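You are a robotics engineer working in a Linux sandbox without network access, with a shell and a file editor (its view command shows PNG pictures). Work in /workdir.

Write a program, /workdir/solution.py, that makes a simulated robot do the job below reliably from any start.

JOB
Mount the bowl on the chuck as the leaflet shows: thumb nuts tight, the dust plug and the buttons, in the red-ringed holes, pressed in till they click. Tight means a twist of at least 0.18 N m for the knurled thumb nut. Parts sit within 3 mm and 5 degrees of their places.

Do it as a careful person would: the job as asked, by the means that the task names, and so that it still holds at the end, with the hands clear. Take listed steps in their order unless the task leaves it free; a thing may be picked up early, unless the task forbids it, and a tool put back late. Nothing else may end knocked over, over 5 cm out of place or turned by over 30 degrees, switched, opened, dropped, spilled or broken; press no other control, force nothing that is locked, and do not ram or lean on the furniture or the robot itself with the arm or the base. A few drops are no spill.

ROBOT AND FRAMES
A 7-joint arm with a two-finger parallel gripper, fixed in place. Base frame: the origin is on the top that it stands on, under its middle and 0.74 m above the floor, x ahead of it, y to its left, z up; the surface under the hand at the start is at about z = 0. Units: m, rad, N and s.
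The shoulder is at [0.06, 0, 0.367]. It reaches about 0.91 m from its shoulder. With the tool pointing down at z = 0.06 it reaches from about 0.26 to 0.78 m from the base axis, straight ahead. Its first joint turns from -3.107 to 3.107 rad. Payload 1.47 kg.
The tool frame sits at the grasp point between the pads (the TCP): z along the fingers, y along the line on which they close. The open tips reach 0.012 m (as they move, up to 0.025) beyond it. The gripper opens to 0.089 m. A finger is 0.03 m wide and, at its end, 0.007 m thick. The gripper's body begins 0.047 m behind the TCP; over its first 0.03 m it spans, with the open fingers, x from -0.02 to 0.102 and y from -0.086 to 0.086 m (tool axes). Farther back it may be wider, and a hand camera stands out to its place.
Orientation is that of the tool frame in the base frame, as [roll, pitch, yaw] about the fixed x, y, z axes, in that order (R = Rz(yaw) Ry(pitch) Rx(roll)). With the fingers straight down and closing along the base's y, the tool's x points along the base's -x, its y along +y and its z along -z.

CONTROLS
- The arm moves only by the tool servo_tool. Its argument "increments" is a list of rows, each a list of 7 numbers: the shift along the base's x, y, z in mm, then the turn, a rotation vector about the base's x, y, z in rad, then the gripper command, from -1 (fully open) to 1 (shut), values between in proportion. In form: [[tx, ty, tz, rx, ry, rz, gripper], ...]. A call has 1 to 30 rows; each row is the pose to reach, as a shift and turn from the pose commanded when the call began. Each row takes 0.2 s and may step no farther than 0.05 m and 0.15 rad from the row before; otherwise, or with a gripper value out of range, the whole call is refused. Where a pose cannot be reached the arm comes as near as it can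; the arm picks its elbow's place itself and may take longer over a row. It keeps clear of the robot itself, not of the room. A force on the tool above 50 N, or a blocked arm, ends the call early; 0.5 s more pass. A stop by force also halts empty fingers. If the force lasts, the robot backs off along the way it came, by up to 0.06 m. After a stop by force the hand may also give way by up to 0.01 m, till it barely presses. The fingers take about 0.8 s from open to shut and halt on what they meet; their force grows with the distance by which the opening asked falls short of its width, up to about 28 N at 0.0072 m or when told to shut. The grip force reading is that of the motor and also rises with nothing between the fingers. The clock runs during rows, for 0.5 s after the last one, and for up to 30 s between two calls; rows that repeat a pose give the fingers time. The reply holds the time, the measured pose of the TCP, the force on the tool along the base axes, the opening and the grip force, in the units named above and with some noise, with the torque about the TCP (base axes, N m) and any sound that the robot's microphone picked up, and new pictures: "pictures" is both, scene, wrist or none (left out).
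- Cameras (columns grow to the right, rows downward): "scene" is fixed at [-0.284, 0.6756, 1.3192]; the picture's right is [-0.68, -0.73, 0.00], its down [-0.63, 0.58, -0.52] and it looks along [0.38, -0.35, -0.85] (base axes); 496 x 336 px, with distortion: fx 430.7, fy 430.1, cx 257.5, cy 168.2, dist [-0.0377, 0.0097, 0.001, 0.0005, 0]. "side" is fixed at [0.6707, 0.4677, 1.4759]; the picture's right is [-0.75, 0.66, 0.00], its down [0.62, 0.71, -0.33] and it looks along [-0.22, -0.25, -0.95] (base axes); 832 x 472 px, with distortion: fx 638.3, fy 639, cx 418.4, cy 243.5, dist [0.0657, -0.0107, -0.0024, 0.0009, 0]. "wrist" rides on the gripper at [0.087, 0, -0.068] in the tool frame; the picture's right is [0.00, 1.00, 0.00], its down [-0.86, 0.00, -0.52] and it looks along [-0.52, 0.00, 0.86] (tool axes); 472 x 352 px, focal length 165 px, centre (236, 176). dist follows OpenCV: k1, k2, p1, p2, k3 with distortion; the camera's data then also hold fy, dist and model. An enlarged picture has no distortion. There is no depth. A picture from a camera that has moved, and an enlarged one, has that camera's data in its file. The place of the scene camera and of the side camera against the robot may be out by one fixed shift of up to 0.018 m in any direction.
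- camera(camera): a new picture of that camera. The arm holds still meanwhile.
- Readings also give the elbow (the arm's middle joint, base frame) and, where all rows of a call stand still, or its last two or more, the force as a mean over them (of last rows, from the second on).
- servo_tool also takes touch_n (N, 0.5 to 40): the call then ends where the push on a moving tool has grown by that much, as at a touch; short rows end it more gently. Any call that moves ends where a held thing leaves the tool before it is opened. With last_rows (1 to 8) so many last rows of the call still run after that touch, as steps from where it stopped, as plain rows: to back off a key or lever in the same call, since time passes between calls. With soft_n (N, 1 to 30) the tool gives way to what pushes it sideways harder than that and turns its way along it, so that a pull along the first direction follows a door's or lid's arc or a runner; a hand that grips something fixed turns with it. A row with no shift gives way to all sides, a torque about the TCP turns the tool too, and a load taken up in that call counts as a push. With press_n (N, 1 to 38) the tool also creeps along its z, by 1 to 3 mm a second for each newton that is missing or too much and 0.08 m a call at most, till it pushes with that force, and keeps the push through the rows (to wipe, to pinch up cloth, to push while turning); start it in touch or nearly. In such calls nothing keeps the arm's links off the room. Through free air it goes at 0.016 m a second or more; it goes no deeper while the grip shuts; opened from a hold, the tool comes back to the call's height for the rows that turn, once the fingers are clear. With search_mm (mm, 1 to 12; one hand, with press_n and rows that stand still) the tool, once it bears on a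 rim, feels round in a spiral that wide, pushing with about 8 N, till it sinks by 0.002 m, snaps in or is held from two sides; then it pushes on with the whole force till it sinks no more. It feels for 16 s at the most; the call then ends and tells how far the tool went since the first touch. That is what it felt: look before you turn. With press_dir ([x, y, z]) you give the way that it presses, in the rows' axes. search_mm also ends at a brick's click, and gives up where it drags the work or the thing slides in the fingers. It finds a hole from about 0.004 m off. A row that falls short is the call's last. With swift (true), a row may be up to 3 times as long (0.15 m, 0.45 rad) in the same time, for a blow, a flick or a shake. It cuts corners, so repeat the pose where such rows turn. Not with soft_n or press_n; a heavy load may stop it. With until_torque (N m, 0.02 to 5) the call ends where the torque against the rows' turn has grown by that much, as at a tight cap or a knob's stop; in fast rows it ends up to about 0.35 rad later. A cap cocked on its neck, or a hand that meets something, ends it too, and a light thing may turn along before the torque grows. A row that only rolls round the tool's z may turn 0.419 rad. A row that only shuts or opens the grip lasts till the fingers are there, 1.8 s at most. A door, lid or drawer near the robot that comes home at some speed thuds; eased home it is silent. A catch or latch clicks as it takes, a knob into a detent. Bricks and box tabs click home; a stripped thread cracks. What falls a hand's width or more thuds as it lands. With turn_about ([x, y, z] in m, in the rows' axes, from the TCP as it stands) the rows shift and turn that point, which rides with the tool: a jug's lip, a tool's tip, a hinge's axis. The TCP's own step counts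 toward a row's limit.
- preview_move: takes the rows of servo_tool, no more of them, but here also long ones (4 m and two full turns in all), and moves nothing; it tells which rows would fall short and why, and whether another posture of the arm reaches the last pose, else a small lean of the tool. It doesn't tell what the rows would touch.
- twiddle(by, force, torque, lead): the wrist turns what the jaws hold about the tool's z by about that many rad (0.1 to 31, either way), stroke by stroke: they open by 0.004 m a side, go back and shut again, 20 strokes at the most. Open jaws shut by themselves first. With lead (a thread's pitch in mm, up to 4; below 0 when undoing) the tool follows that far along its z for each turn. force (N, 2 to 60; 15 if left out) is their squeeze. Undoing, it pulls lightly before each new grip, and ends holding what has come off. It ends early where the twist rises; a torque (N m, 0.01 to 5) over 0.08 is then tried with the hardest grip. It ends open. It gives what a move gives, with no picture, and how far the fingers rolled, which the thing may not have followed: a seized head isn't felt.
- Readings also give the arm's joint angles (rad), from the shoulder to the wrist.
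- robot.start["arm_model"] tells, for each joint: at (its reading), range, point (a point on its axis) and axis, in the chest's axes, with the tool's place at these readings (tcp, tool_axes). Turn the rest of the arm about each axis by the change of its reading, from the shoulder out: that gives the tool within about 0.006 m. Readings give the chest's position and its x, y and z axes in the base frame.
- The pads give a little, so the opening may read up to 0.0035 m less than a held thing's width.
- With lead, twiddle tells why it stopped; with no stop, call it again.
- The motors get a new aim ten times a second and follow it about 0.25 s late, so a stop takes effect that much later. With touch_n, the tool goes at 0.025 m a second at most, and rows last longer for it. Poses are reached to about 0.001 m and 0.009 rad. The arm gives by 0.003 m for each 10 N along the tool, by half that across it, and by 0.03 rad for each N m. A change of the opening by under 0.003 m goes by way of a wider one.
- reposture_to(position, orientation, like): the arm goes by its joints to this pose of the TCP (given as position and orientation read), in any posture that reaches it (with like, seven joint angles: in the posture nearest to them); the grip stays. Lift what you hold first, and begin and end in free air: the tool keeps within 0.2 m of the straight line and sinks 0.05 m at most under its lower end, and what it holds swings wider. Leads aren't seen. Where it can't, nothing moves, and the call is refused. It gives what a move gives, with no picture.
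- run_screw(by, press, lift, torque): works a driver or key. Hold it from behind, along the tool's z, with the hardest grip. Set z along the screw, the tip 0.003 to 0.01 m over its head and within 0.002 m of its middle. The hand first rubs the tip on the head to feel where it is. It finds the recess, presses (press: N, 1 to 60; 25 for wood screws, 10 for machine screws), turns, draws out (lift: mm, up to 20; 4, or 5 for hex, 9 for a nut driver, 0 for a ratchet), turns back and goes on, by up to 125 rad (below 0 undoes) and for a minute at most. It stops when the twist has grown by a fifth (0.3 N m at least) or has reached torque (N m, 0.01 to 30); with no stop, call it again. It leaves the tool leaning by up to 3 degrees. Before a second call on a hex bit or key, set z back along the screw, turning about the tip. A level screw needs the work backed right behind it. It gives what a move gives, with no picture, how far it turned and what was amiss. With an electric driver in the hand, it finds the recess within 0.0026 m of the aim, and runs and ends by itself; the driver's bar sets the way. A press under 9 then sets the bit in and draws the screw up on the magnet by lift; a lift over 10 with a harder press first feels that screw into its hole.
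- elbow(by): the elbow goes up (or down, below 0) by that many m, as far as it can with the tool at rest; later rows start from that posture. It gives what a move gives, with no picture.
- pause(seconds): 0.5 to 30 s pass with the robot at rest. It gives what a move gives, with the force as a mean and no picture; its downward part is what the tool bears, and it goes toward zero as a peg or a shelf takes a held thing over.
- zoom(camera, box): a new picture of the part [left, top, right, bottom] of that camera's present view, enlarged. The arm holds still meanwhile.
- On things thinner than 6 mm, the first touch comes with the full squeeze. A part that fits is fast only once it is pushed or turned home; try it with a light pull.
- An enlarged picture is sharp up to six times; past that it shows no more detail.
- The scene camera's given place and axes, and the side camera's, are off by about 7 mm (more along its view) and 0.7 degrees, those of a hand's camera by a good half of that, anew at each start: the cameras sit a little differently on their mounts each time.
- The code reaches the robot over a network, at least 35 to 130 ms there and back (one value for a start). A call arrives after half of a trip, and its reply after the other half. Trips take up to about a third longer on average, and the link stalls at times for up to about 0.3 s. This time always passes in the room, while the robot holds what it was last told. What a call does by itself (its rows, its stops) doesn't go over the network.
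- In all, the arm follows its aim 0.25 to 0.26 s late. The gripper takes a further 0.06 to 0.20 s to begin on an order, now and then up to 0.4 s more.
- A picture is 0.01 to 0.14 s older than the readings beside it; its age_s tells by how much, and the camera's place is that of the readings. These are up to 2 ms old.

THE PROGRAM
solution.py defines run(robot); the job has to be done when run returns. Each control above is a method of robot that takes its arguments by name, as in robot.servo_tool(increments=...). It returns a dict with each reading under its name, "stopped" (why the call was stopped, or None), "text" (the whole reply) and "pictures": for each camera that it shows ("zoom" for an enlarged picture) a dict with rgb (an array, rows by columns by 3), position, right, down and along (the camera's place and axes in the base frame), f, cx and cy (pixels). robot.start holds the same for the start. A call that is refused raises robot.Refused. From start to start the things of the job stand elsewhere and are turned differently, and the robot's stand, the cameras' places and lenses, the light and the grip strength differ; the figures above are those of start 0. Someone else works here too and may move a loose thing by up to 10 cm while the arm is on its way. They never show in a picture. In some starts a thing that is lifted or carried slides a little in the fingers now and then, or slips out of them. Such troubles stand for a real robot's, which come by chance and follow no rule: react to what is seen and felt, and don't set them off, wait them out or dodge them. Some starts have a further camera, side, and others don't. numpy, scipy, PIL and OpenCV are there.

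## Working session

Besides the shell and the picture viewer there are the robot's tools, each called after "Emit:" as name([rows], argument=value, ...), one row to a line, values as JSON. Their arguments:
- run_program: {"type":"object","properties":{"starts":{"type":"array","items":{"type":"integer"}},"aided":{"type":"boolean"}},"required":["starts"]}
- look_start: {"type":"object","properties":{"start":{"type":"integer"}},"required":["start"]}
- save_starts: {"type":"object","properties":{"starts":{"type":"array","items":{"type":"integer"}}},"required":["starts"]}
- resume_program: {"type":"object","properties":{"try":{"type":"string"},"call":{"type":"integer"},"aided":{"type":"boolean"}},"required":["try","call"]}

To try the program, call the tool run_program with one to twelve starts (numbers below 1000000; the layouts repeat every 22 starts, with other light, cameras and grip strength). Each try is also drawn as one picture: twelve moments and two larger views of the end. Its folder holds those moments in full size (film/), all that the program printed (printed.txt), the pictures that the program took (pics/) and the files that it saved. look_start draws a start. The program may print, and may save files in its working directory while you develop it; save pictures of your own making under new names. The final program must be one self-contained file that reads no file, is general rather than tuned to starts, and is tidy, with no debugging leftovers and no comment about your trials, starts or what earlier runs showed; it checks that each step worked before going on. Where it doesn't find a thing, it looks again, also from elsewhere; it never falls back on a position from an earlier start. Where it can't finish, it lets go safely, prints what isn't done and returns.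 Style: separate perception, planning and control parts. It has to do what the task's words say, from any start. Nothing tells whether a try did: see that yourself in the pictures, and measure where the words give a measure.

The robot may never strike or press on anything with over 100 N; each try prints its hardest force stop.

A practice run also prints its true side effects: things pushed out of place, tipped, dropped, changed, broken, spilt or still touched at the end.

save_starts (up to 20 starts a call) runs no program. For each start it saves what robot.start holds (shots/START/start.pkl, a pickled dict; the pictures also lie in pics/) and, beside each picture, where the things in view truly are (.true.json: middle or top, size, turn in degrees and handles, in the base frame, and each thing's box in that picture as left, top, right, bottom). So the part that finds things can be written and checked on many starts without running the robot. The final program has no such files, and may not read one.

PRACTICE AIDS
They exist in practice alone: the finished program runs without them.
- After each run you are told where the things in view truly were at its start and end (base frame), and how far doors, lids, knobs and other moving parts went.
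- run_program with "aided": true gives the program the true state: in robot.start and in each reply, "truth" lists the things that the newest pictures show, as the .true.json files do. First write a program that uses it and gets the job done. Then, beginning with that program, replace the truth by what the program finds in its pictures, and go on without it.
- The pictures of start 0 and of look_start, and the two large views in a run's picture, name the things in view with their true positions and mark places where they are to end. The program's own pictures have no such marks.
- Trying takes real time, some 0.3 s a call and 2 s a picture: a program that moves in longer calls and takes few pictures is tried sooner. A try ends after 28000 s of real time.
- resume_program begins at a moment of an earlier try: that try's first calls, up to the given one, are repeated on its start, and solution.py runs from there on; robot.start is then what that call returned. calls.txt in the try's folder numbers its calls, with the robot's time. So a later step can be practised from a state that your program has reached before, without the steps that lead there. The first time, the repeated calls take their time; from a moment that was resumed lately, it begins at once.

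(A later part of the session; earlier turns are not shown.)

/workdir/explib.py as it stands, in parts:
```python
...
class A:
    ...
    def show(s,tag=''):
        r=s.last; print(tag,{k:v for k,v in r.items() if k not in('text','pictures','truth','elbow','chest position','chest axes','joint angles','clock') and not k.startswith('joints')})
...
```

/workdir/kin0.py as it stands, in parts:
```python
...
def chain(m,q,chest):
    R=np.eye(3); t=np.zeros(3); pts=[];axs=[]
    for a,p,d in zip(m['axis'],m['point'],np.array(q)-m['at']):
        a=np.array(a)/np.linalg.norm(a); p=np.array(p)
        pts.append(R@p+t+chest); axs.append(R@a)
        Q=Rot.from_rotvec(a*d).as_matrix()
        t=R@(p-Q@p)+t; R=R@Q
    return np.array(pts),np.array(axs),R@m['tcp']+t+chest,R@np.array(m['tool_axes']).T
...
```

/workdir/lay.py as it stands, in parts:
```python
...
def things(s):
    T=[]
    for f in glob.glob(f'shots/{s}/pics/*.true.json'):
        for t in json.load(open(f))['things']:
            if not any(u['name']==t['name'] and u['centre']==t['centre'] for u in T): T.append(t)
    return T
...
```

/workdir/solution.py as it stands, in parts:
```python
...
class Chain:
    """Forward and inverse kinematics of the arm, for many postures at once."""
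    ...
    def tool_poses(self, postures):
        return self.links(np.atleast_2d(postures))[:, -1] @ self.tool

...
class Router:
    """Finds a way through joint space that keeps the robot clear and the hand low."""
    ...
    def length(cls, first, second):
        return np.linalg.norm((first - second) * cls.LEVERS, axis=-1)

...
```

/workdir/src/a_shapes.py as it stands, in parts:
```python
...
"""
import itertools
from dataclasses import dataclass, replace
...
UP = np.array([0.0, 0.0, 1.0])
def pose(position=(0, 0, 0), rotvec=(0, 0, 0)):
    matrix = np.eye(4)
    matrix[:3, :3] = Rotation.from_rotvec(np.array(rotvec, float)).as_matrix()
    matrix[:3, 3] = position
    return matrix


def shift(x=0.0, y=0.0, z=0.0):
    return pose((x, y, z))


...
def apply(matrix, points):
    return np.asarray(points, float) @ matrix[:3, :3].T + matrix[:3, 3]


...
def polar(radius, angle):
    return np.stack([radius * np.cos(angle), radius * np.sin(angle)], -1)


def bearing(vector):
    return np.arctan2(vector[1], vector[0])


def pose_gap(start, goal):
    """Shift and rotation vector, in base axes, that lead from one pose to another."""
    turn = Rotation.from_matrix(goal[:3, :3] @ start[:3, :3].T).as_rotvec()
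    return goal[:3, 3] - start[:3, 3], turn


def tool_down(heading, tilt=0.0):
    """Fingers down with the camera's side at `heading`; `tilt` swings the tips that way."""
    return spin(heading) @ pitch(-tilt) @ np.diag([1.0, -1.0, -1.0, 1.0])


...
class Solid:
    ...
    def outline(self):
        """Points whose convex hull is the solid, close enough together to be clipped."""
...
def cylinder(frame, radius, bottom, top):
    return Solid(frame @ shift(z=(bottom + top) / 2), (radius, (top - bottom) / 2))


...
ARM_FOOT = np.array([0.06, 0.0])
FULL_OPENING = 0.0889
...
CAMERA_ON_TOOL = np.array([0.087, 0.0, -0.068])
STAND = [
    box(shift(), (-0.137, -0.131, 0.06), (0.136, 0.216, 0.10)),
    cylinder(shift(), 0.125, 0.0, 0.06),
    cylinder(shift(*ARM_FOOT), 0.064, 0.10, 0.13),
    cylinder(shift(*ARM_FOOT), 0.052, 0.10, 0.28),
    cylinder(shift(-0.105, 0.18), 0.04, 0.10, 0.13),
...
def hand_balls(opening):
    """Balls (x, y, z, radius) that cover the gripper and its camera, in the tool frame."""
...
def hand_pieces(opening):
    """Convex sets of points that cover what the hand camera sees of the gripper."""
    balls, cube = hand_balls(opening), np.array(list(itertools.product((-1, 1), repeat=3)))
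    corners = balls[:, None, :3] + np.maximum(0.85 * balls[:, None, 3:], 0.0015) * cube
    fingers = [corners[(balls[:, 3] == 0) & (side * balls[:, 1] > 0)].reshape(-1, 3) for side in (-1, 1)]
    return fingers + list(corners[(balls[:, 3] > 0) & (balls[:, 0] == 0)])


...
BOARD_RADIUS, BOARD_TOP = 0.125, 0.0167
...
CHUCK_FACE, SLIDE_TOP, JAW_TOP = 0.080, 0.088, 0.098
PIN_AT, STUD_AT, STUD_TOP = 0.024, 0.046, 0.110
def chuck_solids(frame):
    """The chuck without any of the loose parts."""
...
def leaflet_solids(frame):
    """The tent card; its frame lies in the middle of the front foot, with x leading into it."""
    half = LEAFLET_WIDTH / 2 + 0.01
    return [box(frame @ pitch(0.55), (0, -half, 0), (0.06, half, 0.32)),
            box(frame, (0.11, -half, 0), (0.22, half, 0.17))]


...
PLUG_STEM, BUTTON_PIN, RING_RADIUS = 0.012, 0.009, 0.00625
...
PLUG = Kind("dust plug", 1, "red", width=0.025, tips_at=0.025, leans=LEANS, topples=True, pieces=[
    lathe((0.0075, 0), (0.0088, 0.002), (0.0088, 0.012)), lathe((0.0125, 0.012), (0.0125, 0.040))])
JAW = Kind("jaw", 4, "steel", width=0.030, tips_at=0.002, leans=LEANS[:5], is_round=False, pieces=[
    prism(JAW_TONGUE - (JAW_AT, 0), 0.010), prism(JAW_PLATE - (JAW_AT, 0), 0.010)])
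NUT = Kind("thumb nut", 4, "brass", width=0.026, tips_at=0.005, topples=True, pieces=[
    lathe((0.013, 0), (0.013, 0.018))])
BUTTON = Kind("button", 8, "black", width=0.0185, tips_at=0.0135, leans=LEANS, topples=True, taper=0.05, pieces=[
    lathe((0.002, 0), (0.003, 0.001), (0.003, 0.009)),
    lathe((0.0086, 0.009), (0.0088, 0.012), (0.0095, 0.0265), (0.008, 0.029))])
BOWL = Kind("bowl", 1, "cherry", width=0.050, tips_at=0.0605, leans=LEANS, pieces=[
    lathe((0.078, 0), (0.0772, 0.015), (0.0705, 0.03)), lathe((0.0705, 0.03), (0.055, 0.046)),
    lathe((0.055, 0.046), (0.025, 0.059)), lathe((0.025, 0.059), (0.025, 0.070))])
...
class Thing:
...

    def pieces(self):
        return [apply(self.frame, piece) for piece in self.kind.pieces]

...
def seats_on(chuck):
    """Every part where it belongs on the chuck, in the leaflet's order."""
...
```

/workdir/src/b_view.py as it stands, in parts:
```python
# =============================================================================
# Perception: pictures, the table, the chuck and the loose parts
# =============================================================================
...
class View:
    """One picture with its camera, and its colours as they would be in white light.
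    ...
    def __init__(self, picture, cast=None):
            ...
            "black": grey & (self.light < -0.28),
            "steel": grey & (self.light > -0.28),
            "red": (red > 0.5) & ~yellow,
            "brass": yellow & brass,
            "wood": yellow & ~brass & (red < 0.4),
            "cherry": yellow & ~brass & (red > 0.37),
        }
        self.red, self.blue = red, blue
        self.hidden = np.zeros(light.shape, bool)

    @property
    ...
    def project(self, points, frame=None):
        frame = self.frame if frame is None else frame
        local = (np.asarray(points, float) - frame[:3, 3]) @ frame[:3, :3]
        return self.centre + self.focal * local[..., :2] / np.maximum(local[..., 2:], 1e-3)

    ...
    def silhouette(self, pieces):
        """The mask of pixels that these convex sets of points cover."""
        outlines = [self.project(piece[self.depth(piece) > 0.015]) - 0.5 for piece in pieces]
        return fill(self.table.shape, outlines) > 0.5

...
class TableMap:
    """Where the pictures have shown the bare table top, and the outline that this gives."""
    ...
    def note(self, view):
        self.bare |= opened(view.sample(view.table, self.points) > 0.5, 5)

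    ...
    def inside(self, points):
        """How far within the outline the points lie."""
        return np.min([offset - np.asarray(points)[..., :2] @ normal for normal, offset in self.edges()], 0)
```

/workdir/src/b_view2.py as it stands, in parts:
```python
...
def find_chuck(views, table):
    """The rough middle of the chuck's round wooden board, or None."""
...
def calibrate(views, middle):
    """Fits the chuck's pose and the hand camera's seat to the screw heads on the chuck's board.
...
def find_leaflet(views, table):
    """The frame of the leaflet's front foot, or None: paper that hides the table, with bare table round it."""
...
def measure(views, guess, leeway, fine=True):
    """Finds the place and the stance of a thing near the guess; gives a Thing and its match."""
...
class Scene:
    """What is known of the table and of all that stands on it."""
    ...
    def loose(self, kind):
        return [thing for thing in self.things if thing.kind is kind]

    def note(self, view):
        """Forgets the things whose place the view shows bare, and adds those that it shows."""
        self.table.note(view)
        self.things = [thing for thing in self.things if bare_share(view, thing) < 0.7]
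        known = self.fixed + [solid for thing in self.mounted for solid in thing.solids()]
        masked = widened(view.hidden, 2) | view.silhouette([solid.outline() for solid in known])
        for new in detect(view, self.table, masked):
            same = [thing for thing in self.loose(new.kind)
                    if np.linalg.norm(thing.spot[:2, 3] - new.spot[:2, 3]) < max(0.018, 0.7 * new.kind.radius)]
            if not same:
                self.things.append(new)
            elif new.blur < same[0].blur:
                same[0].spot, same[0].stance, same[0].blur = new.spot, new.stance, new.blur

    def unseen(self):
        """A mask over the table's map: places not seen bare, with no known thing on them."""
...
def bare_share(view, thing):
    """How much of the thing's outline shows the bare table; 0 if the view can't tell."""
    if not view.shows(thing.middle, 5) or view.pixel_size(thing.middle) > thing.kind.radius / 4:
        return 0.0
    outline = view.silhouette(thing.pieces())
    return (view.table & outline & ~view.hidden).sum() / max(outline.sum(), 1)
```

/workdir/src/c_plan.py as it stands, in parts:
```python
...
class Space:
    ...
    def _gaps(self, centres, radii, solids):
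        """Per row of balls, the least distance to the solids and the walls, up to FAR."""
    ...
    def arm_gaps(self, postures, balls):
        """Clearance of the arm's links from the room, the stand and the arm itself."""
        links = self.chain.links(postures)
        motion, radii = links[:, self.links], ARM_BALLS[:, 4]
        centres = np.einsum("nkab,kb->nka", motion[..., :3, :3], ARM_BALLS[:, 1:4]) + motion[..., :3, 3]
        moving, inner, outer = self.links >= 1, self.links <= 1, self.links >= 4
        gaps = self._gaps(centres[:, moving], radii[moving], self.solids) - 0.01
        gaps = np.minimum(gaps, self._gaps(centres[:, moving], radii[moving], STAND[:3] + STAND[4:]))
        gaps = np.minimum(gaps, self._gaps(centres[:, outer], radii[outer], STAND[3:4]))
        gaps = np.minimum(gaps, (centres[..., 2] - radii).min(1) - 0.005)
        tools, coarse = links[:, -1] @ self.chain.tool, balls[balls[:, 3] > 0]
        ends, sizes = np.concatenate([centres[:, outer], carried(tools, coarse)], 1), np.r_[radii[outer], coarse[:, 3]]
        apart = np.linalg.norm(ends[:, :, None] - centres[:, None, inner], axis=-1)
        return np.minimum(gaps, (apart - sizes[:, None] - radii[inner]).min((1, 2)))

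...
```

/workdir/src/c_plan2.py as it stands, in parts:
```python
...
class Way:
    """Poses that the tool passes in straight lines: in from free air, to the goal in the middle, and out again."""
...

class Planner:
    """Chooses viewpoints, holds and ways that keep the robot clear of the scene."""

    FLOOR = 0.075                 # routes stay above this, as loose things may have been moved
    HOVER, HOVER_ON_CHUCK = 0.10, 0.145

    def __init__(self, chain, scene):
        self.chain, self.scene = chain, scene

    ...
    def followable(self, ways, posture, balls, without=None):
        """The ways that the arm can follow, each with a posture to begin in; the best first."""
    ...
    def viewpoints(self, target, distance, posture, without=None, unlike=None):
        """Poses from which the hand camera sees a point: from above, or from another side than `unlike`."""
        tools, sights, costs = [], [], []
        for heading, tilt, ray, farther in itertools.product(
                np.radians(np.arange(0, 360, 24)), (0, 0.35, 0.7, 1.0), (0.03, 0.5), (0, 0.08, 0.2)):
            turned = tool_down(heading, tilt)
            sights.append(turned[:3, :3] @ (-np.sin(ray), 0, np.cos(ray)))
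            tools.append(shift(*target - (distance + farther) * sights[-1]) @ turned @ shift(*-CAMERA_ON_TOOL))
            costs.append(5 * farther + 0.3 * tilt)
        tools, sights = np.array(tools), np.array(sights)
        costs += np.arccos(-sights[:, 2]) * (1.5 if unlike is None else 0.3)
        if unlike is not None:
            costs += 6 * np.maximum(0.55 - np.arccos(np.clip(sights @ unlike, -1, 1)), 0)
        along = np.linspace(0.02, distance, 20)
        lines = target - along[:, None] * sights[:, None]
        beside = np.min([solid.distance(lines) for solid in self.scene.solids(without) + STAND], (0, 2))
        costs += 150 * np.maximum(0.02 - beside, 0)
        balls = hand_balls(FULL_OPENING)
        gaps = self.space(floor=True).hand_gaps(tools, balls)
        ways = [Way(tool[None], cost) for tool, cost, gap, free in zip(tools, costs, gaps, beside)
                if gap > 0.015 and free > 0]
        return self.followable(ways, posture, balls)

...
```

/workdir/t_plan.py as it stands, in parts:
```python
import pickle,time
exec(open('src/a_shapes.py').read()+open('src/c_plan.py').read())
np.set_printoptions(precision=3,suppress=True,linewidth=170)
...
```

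```bash
cd /workdir && cat > src/d_arm.py <<'EOF'


# =============================================================================
# Control: the arm's motions, the hand camera, and the steps of the job
# =============================================================================

class Setback(Exception):
    """A step went wrong in a way that calls for a new look and another try."""


class Stuck(Exception):
    """The job cannot go on."""


class Arm:
    """The robot's controls in terms of tool poses and gripper openings."""

    def __init__(self, robot):
        self.robot = robot
        self.chain = Chain(robot.start)
        self.asked_opening = FULL_OPENING
        self.clicks = 0
        self._note(robot.start)

    def _note(self, reply):
        self.tool = pose(reply["position"], Rotation.from_euler("xyz", reply["orientation"]).as_rotvec())
        self.posture = np.array(reply["joint angles"])
        self.opening = reply["grip_width"]
        self.clicks += any(sound in str(reply.get("heard")) for sound in ("snap", "click"))
        return reply

    def _rows(self, tools, **options):
        command = float(np.clip(1 - 2 * self.asked_opening / FULL_OPENING, -1, 1))
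        gaps = [pose_gap(self.tool, tool) for tool in tools]
        rows = [[*map(float, 1000 * move), *map(float, turn), command] for move, turn in gaps]
        return self._note(self.robot.servo_tool(increments=rows, **options))

    def miss(self, goal):
        return np.linalg.norm(pose_gap(self.tool, goal)[0])

    def move(self, goal, step=0.03, **options):
        """Moves the tool in a straight line; tells whether it got there without being stopped."""
        while True:
            move, turn = pose_gap(self.tool, goal)
            count = int(max(np.linalg.norm(move) / step, np.linalg.norm(turn) / 0.12)) + 1
            tools = []
            for row in range(1, min(count, 30) + 1):
                tool = pose(self.tool[:3, 3] + move * row / count, turn * row / count)
                tool[:3, :3] = tool[:3, :3] @ self.tool[:3, :3]
                tools.append(tool)
            if self._rows(tools, **options)["stopped"] or self.miss(tools[-1]) > 0.006:
                return False
            if count <= 30:
                return True

    def settle(self, goal, within=0.00025):
        """Corrects the tool's pose by short moves; tells whether it is then close to the goal."""
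        for _ in range(5):
            if self.miss(goal) < within and np.linalg.norm(pose_gap(self.tool, goal)[1]) < 12 * within:
                break
            if not self.move(goal, step=0.004, touch_n=6):
                break
        return self.miss(goal) < 0.002

    def rise(self, height, step=0.01):
        return self.move(shift(z=height) @ self.tool, step)

    def open_to(self, opening):
        self.asked_opening = opening
        self._rows([self.tool])

    def shut(self):
        self.asked_opening = 0.0
        self._rows([self.tool] * 2)

    def holds(self, width):
        return width - 0.0045 < self.opening < width + 0.002

    def press(self, force, search_mm=None):
        """Presses straight down; with a search, first feels round for the hole."""
        search = {} if search_mm is None else {"search_mm": search_mm}
        return self._rows([self.tool] * 5, press_n=force, press_dir=[0, 0, -1], **search)

    def twiddle(self, **arguments):
        return self._note(self.robot.twiddle(**arguments))

    def swing(self, posture):
        """Goes to a posture by the joints; tells whether it got there."""
        tool = self.chain.tool_poses(posture)[0]
        try:
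            reply = self._note(self.robot.reposture_to(
                position=tool[:3, 3].tolist(), like=posture.tolist(),
                orientation=Rotation.from_matrix(tool[:3, :3]).as_euler("xyz").tolist()))
        except self.robot.Refused:
            return False
        return not reply["stopped"] and self.miss(tool) < 0.01


class Eye:
    """The hand camera."""

    def __init__(self, robot, arm):
        self.robot, self.arm = robot, arm
        self.lens = View(robot.start["pictures"]["wrist"])
        self.mount = np.linalg.inv(arm.tool) @ self.lens.given
        self.seat = np.eye(4)

    def _take(self, centre, zoom):
        half = self.lens.size / 2 / zoom
        centre = np.clip(centre, half, self.lens.size - half)
        picture = self.robot.zoom(camera="wrist", box=np.r_[centre - half, centre + half].tolist())["pictures"]["zoom"]
        view = View(picture, self.lens.cast)
        view.hand = [apply(self.arm.tool, piece) for piece in hand_pieces(self.arm.opening)]
        return self.corrected(view)

    def corrected(self, view):
        view.frame = view.given @ self.seat
        view.hidden = view.silhouette([solid.outline() for solid in STAND] + view.hand)
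        return view

    def halves(self):
        """The two halves of the view ahead of the fingers."""
        return [self._take((x, 0), 1.68) for x in (0, self.lens.size[0])]

    def close_up(self, point, radius):
        """A picture that just shows this much round a point."""
        frame = self.arm.tool @ self.mount @ self.seat
        distance = np.linalg.norm(point - frame[:3, 3])
        zoom = self.lens.size[1] / 2 / self.lens.focal[0] * distance / radius
        return self._take(self.lens.project(point, frame), np.clip(zoom, 1, 6))
EOF
cat > src/e_job.py <<'EOF'


class Handler:
    """Looks for parts, takes them and puts them down."""

    SURVEY_HEIGHT = 0.34

    def __init__(self, robot):
        self.arm = Arm(robot)
        self.eye = Eye(robot, self.arm)
        self.start_views = [View(picture) for picture in robot.start["pictures"].values()]
        self.scene = Scene(TableMap(self.start_views), [cylinder(shift(), 1.5, 0, 0.27)])
        self.planner = Planner(self.arm.chain, self.scene)
        self.hold = None

    # Getting about

    def travel(self, ways):
        """Goes to the beginning of the best way that can be got to, and gives that way, or None."""
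        tried = []
        for way in ways:
            if len(tried) == 6:
                break
            if any(Router.length(way.posture, posture) < 0.15 for posture in tried):
                continue
            tried.append(way.posture)
            balls = self.hold.balls() if self.hold else hand_balls(FULL_OPENING)
            route = self.planner.route(self.arm.posture, way.posture, balls)
            if route and all(self.check_grip() and self.arm.swing(posture) for posture in route):
                self.check_grip()
                return way
        return None

    def check_grip(self):
        if self.hold and not self.arm.holds(self.hold.width):
            raise Setback(f"the {self.hold.kind.name} is not in the fingers")
        return True

    def face(self, point, distance, without=None, unlike=None):
        """Brings the camera to where it sees a point; tells whether it could."""
        if self.arm.asked_opening < FULL_OPENING:
            self.arm.open_to(FULL_OPENING)
        return self.travel(self.planner.viewpoints(point, distance, self.arm.posture, without, unlike)) is not None

    # Looking

    def survey(self, side=-1):
        """Sweeps the camera round over the table; gives the views."""
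        views = []
        for azimuth in np.radians(np.arange(-125, 150, 25)):
            point = ARM_FOOT + polar(0.36, azimuth)
            tool = shift(*point, self.SURVEY_HEIGHT) @ tool_down(azimuth + side * np.pi / 2, 0.15)
            if self.scene.table.inside(point) > -0.03:
                if self.travel(self.planner.followable([Way(tool[None], 0)], self.arm.posture, hand_balls(FULL_OPENING))):
                    views += self.eye.halves()
        return views

    def learn_scene(self):
        """Finds the table, the leaflet, the chuck and the loose things; gives the chuck's frame."""
        self.arm.rise(max(self.SURVEY_HEIGHT + 0.01 - self.arm.tool[2, 3], 0), step=0.03)
        views = []
        for side in (-1, 1):
            views += self.survey(side)
            table = self.scene.table = TableMap(self.start_views + views)
            middle, leaflet = find_chuck(views, table), find_leaflet(views, table)
            if middle is None or leaflet is None:
                continue
            self.scene.fixed = leaflet_solids(leaflet) + [cylinder(shift(*middle), BOARD_RADIUS, 0, STUD_TOP)]
            views += self.circle(np.r_[middle, BOARD_TOP])
            fit = calibrate(views, middle)
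            if fit is not None:
                chuck, self.eye.seat = fit
                self.scene.fixed = leaflet_solids(leaflet) + chuck_solids(chuck)
                for view in views:
                    self.scene.note(self.eye.corrected(view))
                return chuck
        raise Stuck("the chuck or the leaflet was not found")

    def circle(self, middle):
        """Views of the chuck with the hand turned many ways."""
        views, outward = [], bearing(middle[:2] - ARM_FOOT)
        for turn, tilt, ray, distance in ((-2.2, 0, 0.15, 0.3), (-1.1, 0.35, 0.15, 0.27), (0, 0, 0.15, 0.28),
                                          (1.1, -0.2, 0.15, 0.3), (2.2, 0.2, 0.15, 0.3), (2.8, 0, 0.15, 0.25)):
            tool = aimed_at(middle, outward + turn, tilt, ray, distance)
            if self.travel(self.planner.followable([Way(tool[None], 0)], self.arm.posture, hand_balls(FULL_OPENING))):
                views.append(self.eye.close_up(middle, 0.16))
        return views

    def look_round(self, point, distance=0.28):
        if self.face(point, distance):
            self.scene.note(self.eye.close_up(point, 0.2))

    def search(self, kind):
        """Looks for more parts of a kind: where the table is yet unseen, then all over it again."""
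        for side in (None, 1, -1):
            if side is not None:
                self.scene.table.bare[:] = False
                for view in self.survey(side):
                    self.scene.note(view)
            points, looked = self.scene.table.points, np.zeros_like(self.scene.table.bare)
            for _ in range(12):
                if self.scene.loose(kind):
                    return
                depth = cv2.distanceTransform((self.scene.unseen() & ~looked).astype(np.uint8), cv2.DIST_L2, 3)
                if not depth.any():
                    break
                point = points[np.unravel_index(depth.argmax(), depth.shape)]
                looked |= np.linalg.norm(points - point, axis=-1) < 0.07
                self.look_round(point + 0.01 * UP)
        if not self.scene.loose(kind):
            raise Stuck(f"no further {kind.name} was found")

    def inspect(self, thing):
        """Looks at a part and its neighbours from two sides, and notes just how they stand."""
        kind, middle, wide, close, sight = thing.kind, thing.middle, [], [], None
        for _ in range(2):
            if not self.face(middle, 0.17 + 0.8 * kind.radius, thing, sight):
                break
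            wide.append(self.eye.close_up(middle, 0.13 + 0.5 * kind.radius))
            self.scene.note(wide[-1])
            if thing not in self.scene.things:
                raise Setback(f"the {kind.name} is not where it was")
            close.append(self.eye.close_up(thing.middle, 0.035 + kind.radius))
            sight = (middle - close[-1].position) / np.linalg.norm(middle - close[-1].position)
        if not close:
            raise Setback(f"the {kind.name} cannot be looked at")
        found, match = measure(close, thing, 0.015)
        if match < (0.4 if kind.topples else 0.7):
            self.scene.things.remove(thing)
            raise Setback(f"what was taken for a {kind.name} is none")
        thing.adopt(found)
        for other in self.scene.things:
            if other is not thing and other.blur > 0.0005 and np.linalg.norm(other.middle - thing.middle) < 0.1 + other.kind.radius:
                found, match = measure(wide, other, 0.012, fine=False)
                if match > (0.4 if other.kind.topples else 0.62):
                    other.adopt(found)

    # Taking and leaving

    def take(self, thing, seat):
        """Takes an inspected part, for its seat or to put it down in a better way."""
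        arm, ways = self.arm, self.planner.take(thing, seat, self.arm.posture)
        can_leave = functools.cache(lambda hold: hold.ends == "seated" or bool(self.planner.put_down(thing, hold, arm.posture)))
        way = self.travel(way for way in ways if can_leave(way.hold))
        if way is None:
            raise Setback(f"the {thing.kind.name} cannot be reached")
        hover, near, goal, aside, away = way.poses
        arm.open_to(way.opening)
        if bare_share(self.eye.close_up(thing.middle, 0.035 + thing.kind.radius), thing) > 0.15:
            raise Setback(f"the {thing.kind.name} is not where it was")
        almost = goal + 0.004 * (near - goal) / np.linalg.norm(near - goal)
        if not (arm.move(near, touch_n=5) and arm.settle(near, 0.001) and arm.move(almost, 0.005, touch_n=4) and arm.settle(goal)):
            arm.move(near, 0.01)
            arm.move(hover)
            raise Setback(f"the fingers could not get round the {thing.kind.name}")
        arm.shut()
        self.scene.things.remove(thing)
        self.hold = replace(way.hold, tool=way.hold.tool @ np.linalg.inv(goal) @ arm.tool)
        if not arm.holds(way.hold.width):
            self.hold = None
            arm.open_to(way.opening)
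        arm.move(aside, 0.005)
        arm.move(away, 0.012)
        if self.hold is None:
            raise Setback(f"the fingers did not close on the {thing.kind.name} as they should")
        self.check_grip()

    def put_down(self, thing):
        """Puts the held part on a free spot of the table; gives it as it should then stand."""
        arm = self.arm
        way = self.travel(self.planner.put_down(thing, self.hold, arm.posture))
        if way is None:
            raise Stuck(f"there is no way to put the {thing.kind.name} down")
        hover, near, goal, aside, away = way.poses
        if arm.move(near, touch_n=4) and arm.move(shift(z=0.003) @ goal, 0.005, touch_n=3):
            arm.settle(shift(z=0.002) @ goal, 0.0005)
            arm.move(shift(z=-0.003) @ goal, 0.0005, touch_n=1.5)
        self.check_grip()
        self.let_go(way.opening)
        placed = replace(way.thing, blur=0.002, failures=thing.failures, moves=thing.moves + (way.thing.stance == thing.stance))
        self.scene.things.append(placed)
        arm.move(aside, 0.008)
        arm.move(away)
        return placed

    def let_go(self, opening):
        self.arm.open_to(opening)
        self.hold = None


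class Job(Handler):
    """The leaflet's steps."""

    def run(self):
        self.chuck = self.learn_scene()
        self.seats = seats_on(self.chuck)
        self.clear_round_chuck()
        for seat in self.seats:
            if seat.kind is BUTTON and self.scene.mounted[-1].kind is NUT:
                self.find_red_holes()
            self.mount(seat)

    def clear_round_chuck(self):
        """Moves away the small parts that would be hard to get at once the jaws are on."""
        for kind, seat in ((NUT, self.seats[5]), (BUTTON, self.seats[9])):
            for thing in self.scene.loose(kind):
                if np.linalg.norm(thing.spot[:2, 3] - self.chuck[:2, 3]) > 0.2 or thing not in self.scene.things:
                    continue
                try:
                    self.inspect(thing)
                    self.scene.mounted = self.seats[:-1]
                    ways = self.planner.take(thing, seat, self.arm.posture)
                    self.scene.mounted = []
                    if not ways or ways[0].cost > 4:
                        self.take(thing, None)
                        self.put_down(thing)
                except Setback as setback:
                    self.recover(thing, setback)

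    def mount(self, seat):
        kind, thing = seat.kind, None
        for _ in range(14):
            try:
                if not self.scene.loose(kind):
                    self.search(kind)
                if thing not in self.scene.things:
                    thing = min(self.scene.loose(kind), key=lambda thing: (
                        thing.failures, np.linalg.norm(thing.spot[:2, 3] - self.chuck[:2, 3])))
                self.inspect(thing)
                self.take(thing, seat)
                if self.hold.ends == "seated":
                    return self.fit(seat)
                thing = self.put_down(thing)
            except Setback as setback:
                self.recover(thing, setback)
                thing = None
        raise Stuck(f"a {kind.name} could not be mounted")

    def recover(self, thing, setback):
        thing.failures += 1
        place = self.arm.tool[:3, 3] * (1, 1, 0) if self.hold else thing.spot[:3, 3]
        if self.hold and self.arm.holds(self.hold.width):
            self.arm.rise(max(0.2 - self.arm.tool[2, 3], 0))
            self.put_down(thing)
            return
        self.hold = None
        self.arm.rise(max(0.13 - self.arm.tool[2, 3], 0))
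        self.look_round(place + 0.01 * UP)

    def find_red_holes(self):
        pass

    def part_in_hand(self):
        return self.hold.tool

    def fit(self, seat):
        arm, kind = self.arm, seat.kind
        way = self.travel(self.planner.seat(seat, [self.hold], arm.posture))
        if way is None:
            raise Setback(f"the {kind.name}'s seat cannot be reached")
        goal = way.poses[2] @ np.linalg.inv(self.hold.tool) @ self.part_in_hand()
        rim = {PLUG: PLUG_STEM, JAW: STUD_TOP - SLIDE_TOP, NUT: STUD_TOP - JAW_TOP, BUTTON: BUTTON_PIN, BOWL: 0.02}[kind]
        if not (arm.move(shift(z=rim + 0.006) @ goal, 0.005, touch_n=4) and arm.settle(shift(z=rim + 0.002) @ goal)):
            self.check_grip()
            raise Setback(f"the {kind.name} met something on its way down")
        clicks = arm.clicks
        arm.move(shift(z=-0.001) @ goal, 0.002, touch_n=3)
        left = lambda: arm.tool[2, 3] - goal[2, 3]
        if kind is NUT:
            if left() > rim - 0.0015:
                arm.press(8, 3)
            for _ in range(6):
                reply = arm.twiddle(by=31, lead=1.0, torque=0.25)
                if reply["stopped"]:
                    break
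        elif kind is BOWL:
            if left() > 0.002:
                arm.press(6, 4)
        elif arm.clicks == clicks:
            arm.press(12, 4 if left() > 0.002 else None)
            if left() > 0.002:
                arm.press(15)
        done = left() < 0.002
        self.let_go(way.opening)
        arm.move(way.poses[3], 0.008)
        arm.move(way.poses[4])
        if not done:
            raise Stuck("not seated %s %.1f" % (kind.name, left() * 1e3))
        self.scene.mounted.append(seat)


def run(robot):
    try:
        Job(robot).run()
    except Stuck as trouble:
        print("Not done:", trouble)
EOF
python - <<'EOF'
p='/workdir/src/c_plan2.py'; s=open(p).read()
s=s.replace('''        tools, sights, costs = [], [], []
        for heading, tilt, ray, farther in itertools.product(
                np.radians(np.arange(0, 360, 24)), (0, 0.35, 0.7, 1.0), (0.03, 0.5), (0, 0.08, 0.2)):
            turned = tool_down(heading, tilt)
            sights.append(turned[:3, :3] @ (-np.sin(ray), 0, np.cos(ray)))
            tools.append(shift(*target - (distance + farther) * sights[-1]) @ turned @ shift(*-CAMERA_ON_TOOL))
            costs.append(5 * farther + 0.3 * tilt)
        tools, sights = np.array(tools), np.array(sights)
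        costs += np.arccos(-sights[:, 2]) * (1.5 if unlike is None else 0.3)
''','''        choices = np.array(list(itertools.product(
            np.radians(np.arange(0, 360, 24)), (0, 0.35, 0.7, 1.0), (0.03, 0.5), distance + np.array([0, 0.08, 0.2]))))
        tools = np.array([aimed_at(target, *choice) for choice in choices])
        _, tilts, rays, distances = choices.T
        sights = (target - (tools @ np.r_[CAMERA_ON_TOOL, 1])[:, :3]) / distances[:, None]
        costs = 5 * (distances - distance) + 0.3 * tilts + np.abs(tilts - rays) * (1.5 if unlike is None else 0.3)
''')
s=s.replace('''class Planner:''','''def aimed_at(target, heading, tilt, ray, distance):
    """The tool's pose at which its camera sees the target so far off, `ray` away from the fingers' direction."""
    sight = distance * np.array([-np.sin(ray), 0, np.cos(ray)])
    return shift(*target) @ tool_down(heading, tilt) @ shift(*-(CAMERA_ON_TOOL + sight))


class Planner:''')
open(p,'w').write(s)
p='/workdir/src/a_shapes.py'; s=open(p).read()
s=s.replace("import itertools","import functools\nimport itertools")
s=s.replace('''    def pieces(self):
''','''    def adopt(self, sighting):
        self.spot, self.stance, self.blur = sighting.spot, sighting.stance, sighting.blur

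    def pieces(self):
''')
open(p,'w').write(s)
p='/workdir/src/b_view2.py'; s=open(p).read()
s=s.replace("same[0].spot, same[0].stance, same[0].blur = new.spot, new.stance, new.blur","same[0].adopt(new)")
open(p,'w').write(s)
p='/workdir/src/b_view.py'; s=open(p).read()
s=s.replace("        self.hidden = np.zeros(light.shape, bool)\n","        self.hand = []\n        self.hidden = np.zeros(light.shape, bool)\n")
open(p,'w').write(s)
EOF
cat > dev.py <<'EOF'


# ---- development wrapper (not part of the final program) ----
import pickle, time, traceback, os
np.set_printoptions(precision=4, suppress=True, linewidth=200)
LOG = []; DATA = []; N = [0]; CUR = {}
def log(*a):
    LOG.append(' '.join(map(str, a)))
def say(*a):
    log('!!', *a); print('[%d]' % N[0], *a)
SKIP = {'text','pictures','truth','elbow','chest position','chest axes','joint angles','clock','position','orientation','force','moment','grip_width','grip_force','stopped','mean force'}
class Spy:
    def __init__(s, robot): s.r = robot; s.start = robot.start; s.Refused = robot.Refused
    def __getattr__(s, name):
        def call(**k):
            N[0] += 1
            try: r = getattr(s.r, name)(**k)
            except s.r.Refused as e:
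                say('REFUSED', name, str(e)[:150]); raise
            if 'truth' in r: CUR['truth'] = r['truth']
            if name == 'zoom': CUR['pic'] = r['pictures']['zoom']; log(N[0], 'zoom', np.round(k['box'])); return r
            if 'position' not in r: log(N[0], name, r['text'][:300]); return r
            opts = {a: b for a, b in k.items() if a not in ('increments', 'position', 'orientation', 'like')}
            if name == 'servo_tool': opts = (len(k['increments']), np.round(k['increments'][-1][:3], 1).tolist(), round(k['increments'][-1][6], 2), opts)
            if name == 'reposture_to':
                opts = np.round(k['like'], 2)
                if np.abs(np.array(r['joint angles']) - k['like']).max() > .15: log('   posture differs', np.round(r['joint angles'], 2))
            log(N[0], '%.0fs' % r['clock'], name, opts, '->', r['position'], 'F', r.get('mean force', r['force']), 'M', r['moment'], 'w %.1f' % (r['grip_width'] * 1e3), r['stopped'] or '', {a: b for a, b in r.items() if a not in SKIP} or '')
            return r
        return call
def traced(cls, name, show=lambda *a: ''):
    f = getattr(cls, name)
    def g(self, *a, **k):
        log('==', name, show(self, *a)); return f(self, *a, **k)
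    setattr(cls, name, g)
D_ = lambda t: '%s %s %s' % (t.kind.name, t.stance, t.spot[:2, 3])
traced(Handler, 'inspect', lambda s, t: D_(t)); traced(Handler, 'take', lambda s, t, seat: D_(t)); traced(Handler, 'put_down', lambda s, t: s.hold.ends)
traced(Handler, 'search', lambda s, k: k.name); traced(Job, 'fit', lambda s, t: D_(t)); traced(Job, 'mount', lambda s, t: t.kind.name)
_rec = Job.recover
def recover(self, thing, setback):
    say('setback:', setback, D_(thing) if thing else ''); return _rec(self, thing, setback)
Job.recover = recover
_trav = Handler.travel
def travel(self, ways):
    w = _trav(self, ways)
    if w is None: log('   no way')
    elif w.hold is not None:
        g = w.poses[2]; log('   way: ends', w.hold.ends, 'cost %.1f tilt %.2f open %.0f' % (w.cost, np.arccos(min(1, -g[2, 2])) * np.sign(g[2, 0]), 1e3 * (w.opening - w.hold.width)), 'goal', g[:3, 3])
    return w
Handler.travel = travel
exec(open('/workdir/devx.py').read()) if False else None
#DEVX
def run(robot):
    t0 = time.time(); spy = Spy(robot)
    try:
        job = Job(spy); CUR['job'] = job; job.run(); say('done')
    except Stuck as e: say('STUCK', e)
    except Exception: say(traceback.format_exc()[-900:])
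    finally:
        print('calls', N[0], 'real %.0fs' % (time.time() - t0), 'cpu %.0fs' % time.process_time())
        open('log.txt', 'w').write('\n'.join(LOG)); pickle.dump(DATA, open('data.pkl', 'wb'))
EOF
sed -i '/exec(open/d' dev.py
cat > devx.py <<'EOF'
_pih = Job.part_in_hand
def part_in_hand(self):
    k = self.hold.kind; F = self.arm.tool @ np.linalg.inv(self.hold.tool)
    v = self.eye.close_up(apply(F, (0, 0, k.height / 2)), 1.1 * k.radius + 0.012)
    DATA.append(('hand', k.name, CUR['pic'], self.arm.tool.copy(), self.hold.tool.copy(), self.arm.opening, self.eye.seat, self.eye.lens.cast, CUR.get('truth'), N[0]))
    return _pih(self)
Job.part_in_hand = part_in_hand
EOF
cat > mk.sh <<'EOF'
#!/bin/bash
cd /workdir
if [ "$1" = final ]; then cat src/[a-e]_*.py > solution.py
else cat src/[a-e]_*.py > solution.py; sed '/^#DEVX/{r devx.py
d}' dev.py >> solution.py; fi
python -c "compile(open('solution.py').read(),'s','exec')" && wc -l solution.py
EOF
chmod +x mk.sh; ./mk.sh; ls src
```

```text
1641 solution.py
a_shapes.py
b_view.py
b_view2.py
c_plan.py
c_plan2.py
d_arm.py
e_job.py
```

Emit:
run_program(starts=[1], aided=true)

```text
start 1: the program ran to its end; ended at 1 s after 1 calls; force stops 0; side effects: none; picture: runs/019_start1/film.png
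truly, at the start (base frame, m): bowl jaw middle [0.224, 0.166, 0.005], turned 123.0 degrees; bowl jaw middle [0.333, 0.393, 0.005], turned -84.0 degrees; bowl jaw middle [0.438, 0.159, 0.005], turned -71.0 degrees; bowl jaw middle [0.486, 0.36, 0.005], turned -1.0 degrees; upturned cherry bowl middle [0.433, -0.341, 0.035], turned -98.0 degrees; red dust plug middle [0.399, -0.202, 0.02], turned -26.0 degrees; knurled thumb nut middle [0.624, -0.31, 0.009], turned -10.0 degrees; rubber button middle [0.458, -0.15, 0.015], turned -125.0 degrees; rubber button middle [0.087, -0.511, 0.015], turned -81.0 degrees; knurled thumb nut middle [0.464, -0.015, 0.009], turned 164.0 degrees; rubber button middle [0.075, -0.324, 0.015], turned 10.0 degrees; rubber button middle [0.305, -0.333, 0.015], turned 102.0 degrees; knurled thumb nut middle [0.355, -0.567, 0.009], turned -19.0 degrees; rubber button middle [0.506, -0.207, 0.015], turned -59.0 degrees; rubber button middle [0.552, -0.283, 0.015], turned 148.0 degrees; knurled thumb nut middle [0.582, -0.212, 0.009], turned 21.0 degrees
truly, at the end (base frame, m): bowl jaw middle [0.224, 0.166, 0.005], turned 123.0 degrees; bowl jaw middle [0.333, 0.393, 0.005], turned -84.0 degrees; bowl jaw middle [0.438, 0.159, 0.005], turned -71.0 degrees; bowl jaw middle [0.486, 0.36, 0.005], turned -1.0 degrees; upturned cherry bowl middle [0.433, -0.341, 0.035], turned -98.0 degrees; red dust plug middle [0.399, -0.202, 0.02], turned -26.0 degrees; knurled thumb nut middle [0.624, -0.31, 0.009], turned -10.0 degrees; rubber button middle [0.458, -0.15, 0.015], turned -125.0 degrees; rubber button middle [0.087, -0.511, 0.015], turned -81.0 degrees; knurled thumb nut middle [0.464, -0.015, 0.009], turned 164.0 degrees; rubber button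 middle [0.075, -0.324, 0.015], turned 10.0 degrees; rubber button middle [0.305, -0.333, 0.015], turned 102.0 degrees; knurled thumb nut middle [0.355, -0.567, 0.009], turned -19.0 degrees; rubber button middle [0.506, -0.207, 0.015], turned -59.0 degrees; rubber button middle [0.552, -0.283, 0.015], turned 148.0 degrees; knurled thumb nut middle [0.582, -0.212, 0.009], turned 21.0 degrees
[1] STUCK the chuck or the leaflet was not found
calls 1 real 68s cpu 68s
```

```bash
cd /workdir && python - <<'EOF'
p='src/c_plan.py'; s=open(p).read()
s=s.replace("gaps = self._gaps(centres[:, moving], radii[moving], self.solids) - 0.01","gaps = self._gaps(centres[:, moving], radii[moving] + 0.01, self.solids)")
open(p,'w').write(s)
EOF
./mk.sh
```

```text
1641 solution.py
```

Emit:
run_program(starts=[1], aided=true)

```text
start 1: the program ran to its end; ended at 595 s after 317 calls; force stops 0; side effects: none; picture: runs/020_start1/film.png
truly, at the start (base frame, m): bowl jaw middle [0.224, 0.166, 0.005], turned 123.0 degrees; bowl jaw middle [0.333, 0.393, 0.005], turned -84.0 degrees; bowl jaw middle [0.438, 0.159, 0.005], turned -71.0 degrees; bowl jaw middle [0.486, 0.36, 0.005], turned -1.0 degrees; upturned cherry bowl middle [0.433, -0.341, 0.035], turned -98.0 degrees; red dust plug middle [0.399, -0.202, 0.02], turned -26.0 degrees; knurled thumb nut middle [0.624, -0.31, 0.009], turned -10.0 degrees; rubber button middle [0.458, -0.15, 0.015], turned -125.0 degrees; rubber button middle [0.087, -0.511, 0.015], turned -81.0 degrees; knurled thumb nut middle [0.464, -0.015, 0.009], turned 164.0 degrees; rubber button middle [0.075, -0.324, 0.015], turned 10.0 degrees; rubber button middle [0.305, -0.333, 0.015], turned 102.0 degrees; knurled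 thumb nut middle [0.355, -0.567, 0.009], turned -19.0 degrees; rubber button middle [0.506, -0.207, 0.015], turned -59.0 degrees; rubber button middle [0.552, -0.283, 0.015], turned 148.0 degrees; knurled thumb nut middle [0.582, -0.212, 0.009], turned 21.0 degrees
truly, at the end (base frame, m): bowl jaw middle [0.399, -0.08, 0.093], turned -90.0 degrees; bowl jaw middle [0.33, -0.149, 0.093], turned -180.0 degrees; bowl jaw middle [0.33, -0.011, 0.093], turned 0.0 degrees; bowl jaw middle [0.261, -0.08, 0.093], turned 90.0 degrees; upturned cherry bowl middle [0.433, -0.341, 0.035], turned -98.0 degrees; red dust plug middle [0.33, -0.08, 0.088], turned -10.0 degrees; knurled thumb nut middle [0.624, -0.31, 0.009], turned -10.0 degrees; rubber button middle [0.458, -0.15, 0.015], turned -125.0 degrees; rubber button middle [0.087, -0.511, 0.015], turned -81.0 degrees; knurled thumb nut middle [0.159, 0.439, 0.009], turned -149.0 degrees; rubber button middle [0.075, -0.324, 0.015], turned 10.0 degrees; rubber button middle [0.305, -0.333, 0.015], turned 102.0 degrees; knurled thumb nut middle [0.355, -0.567, 0.009], turned -19.0 degrees; rubber button middle [0.506, -0.207, 0.015], turned -59.0 degrees; rubber button middle [0.552, -0.283, 0.015], turned 148.0 degrees; knurled thumb nut middle [0.376, -0.08, 0.107], turned -73.0 degrees
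[317] STUCK not seated thumb nut 45.3
calls 317 real 692s cpu 36s
```

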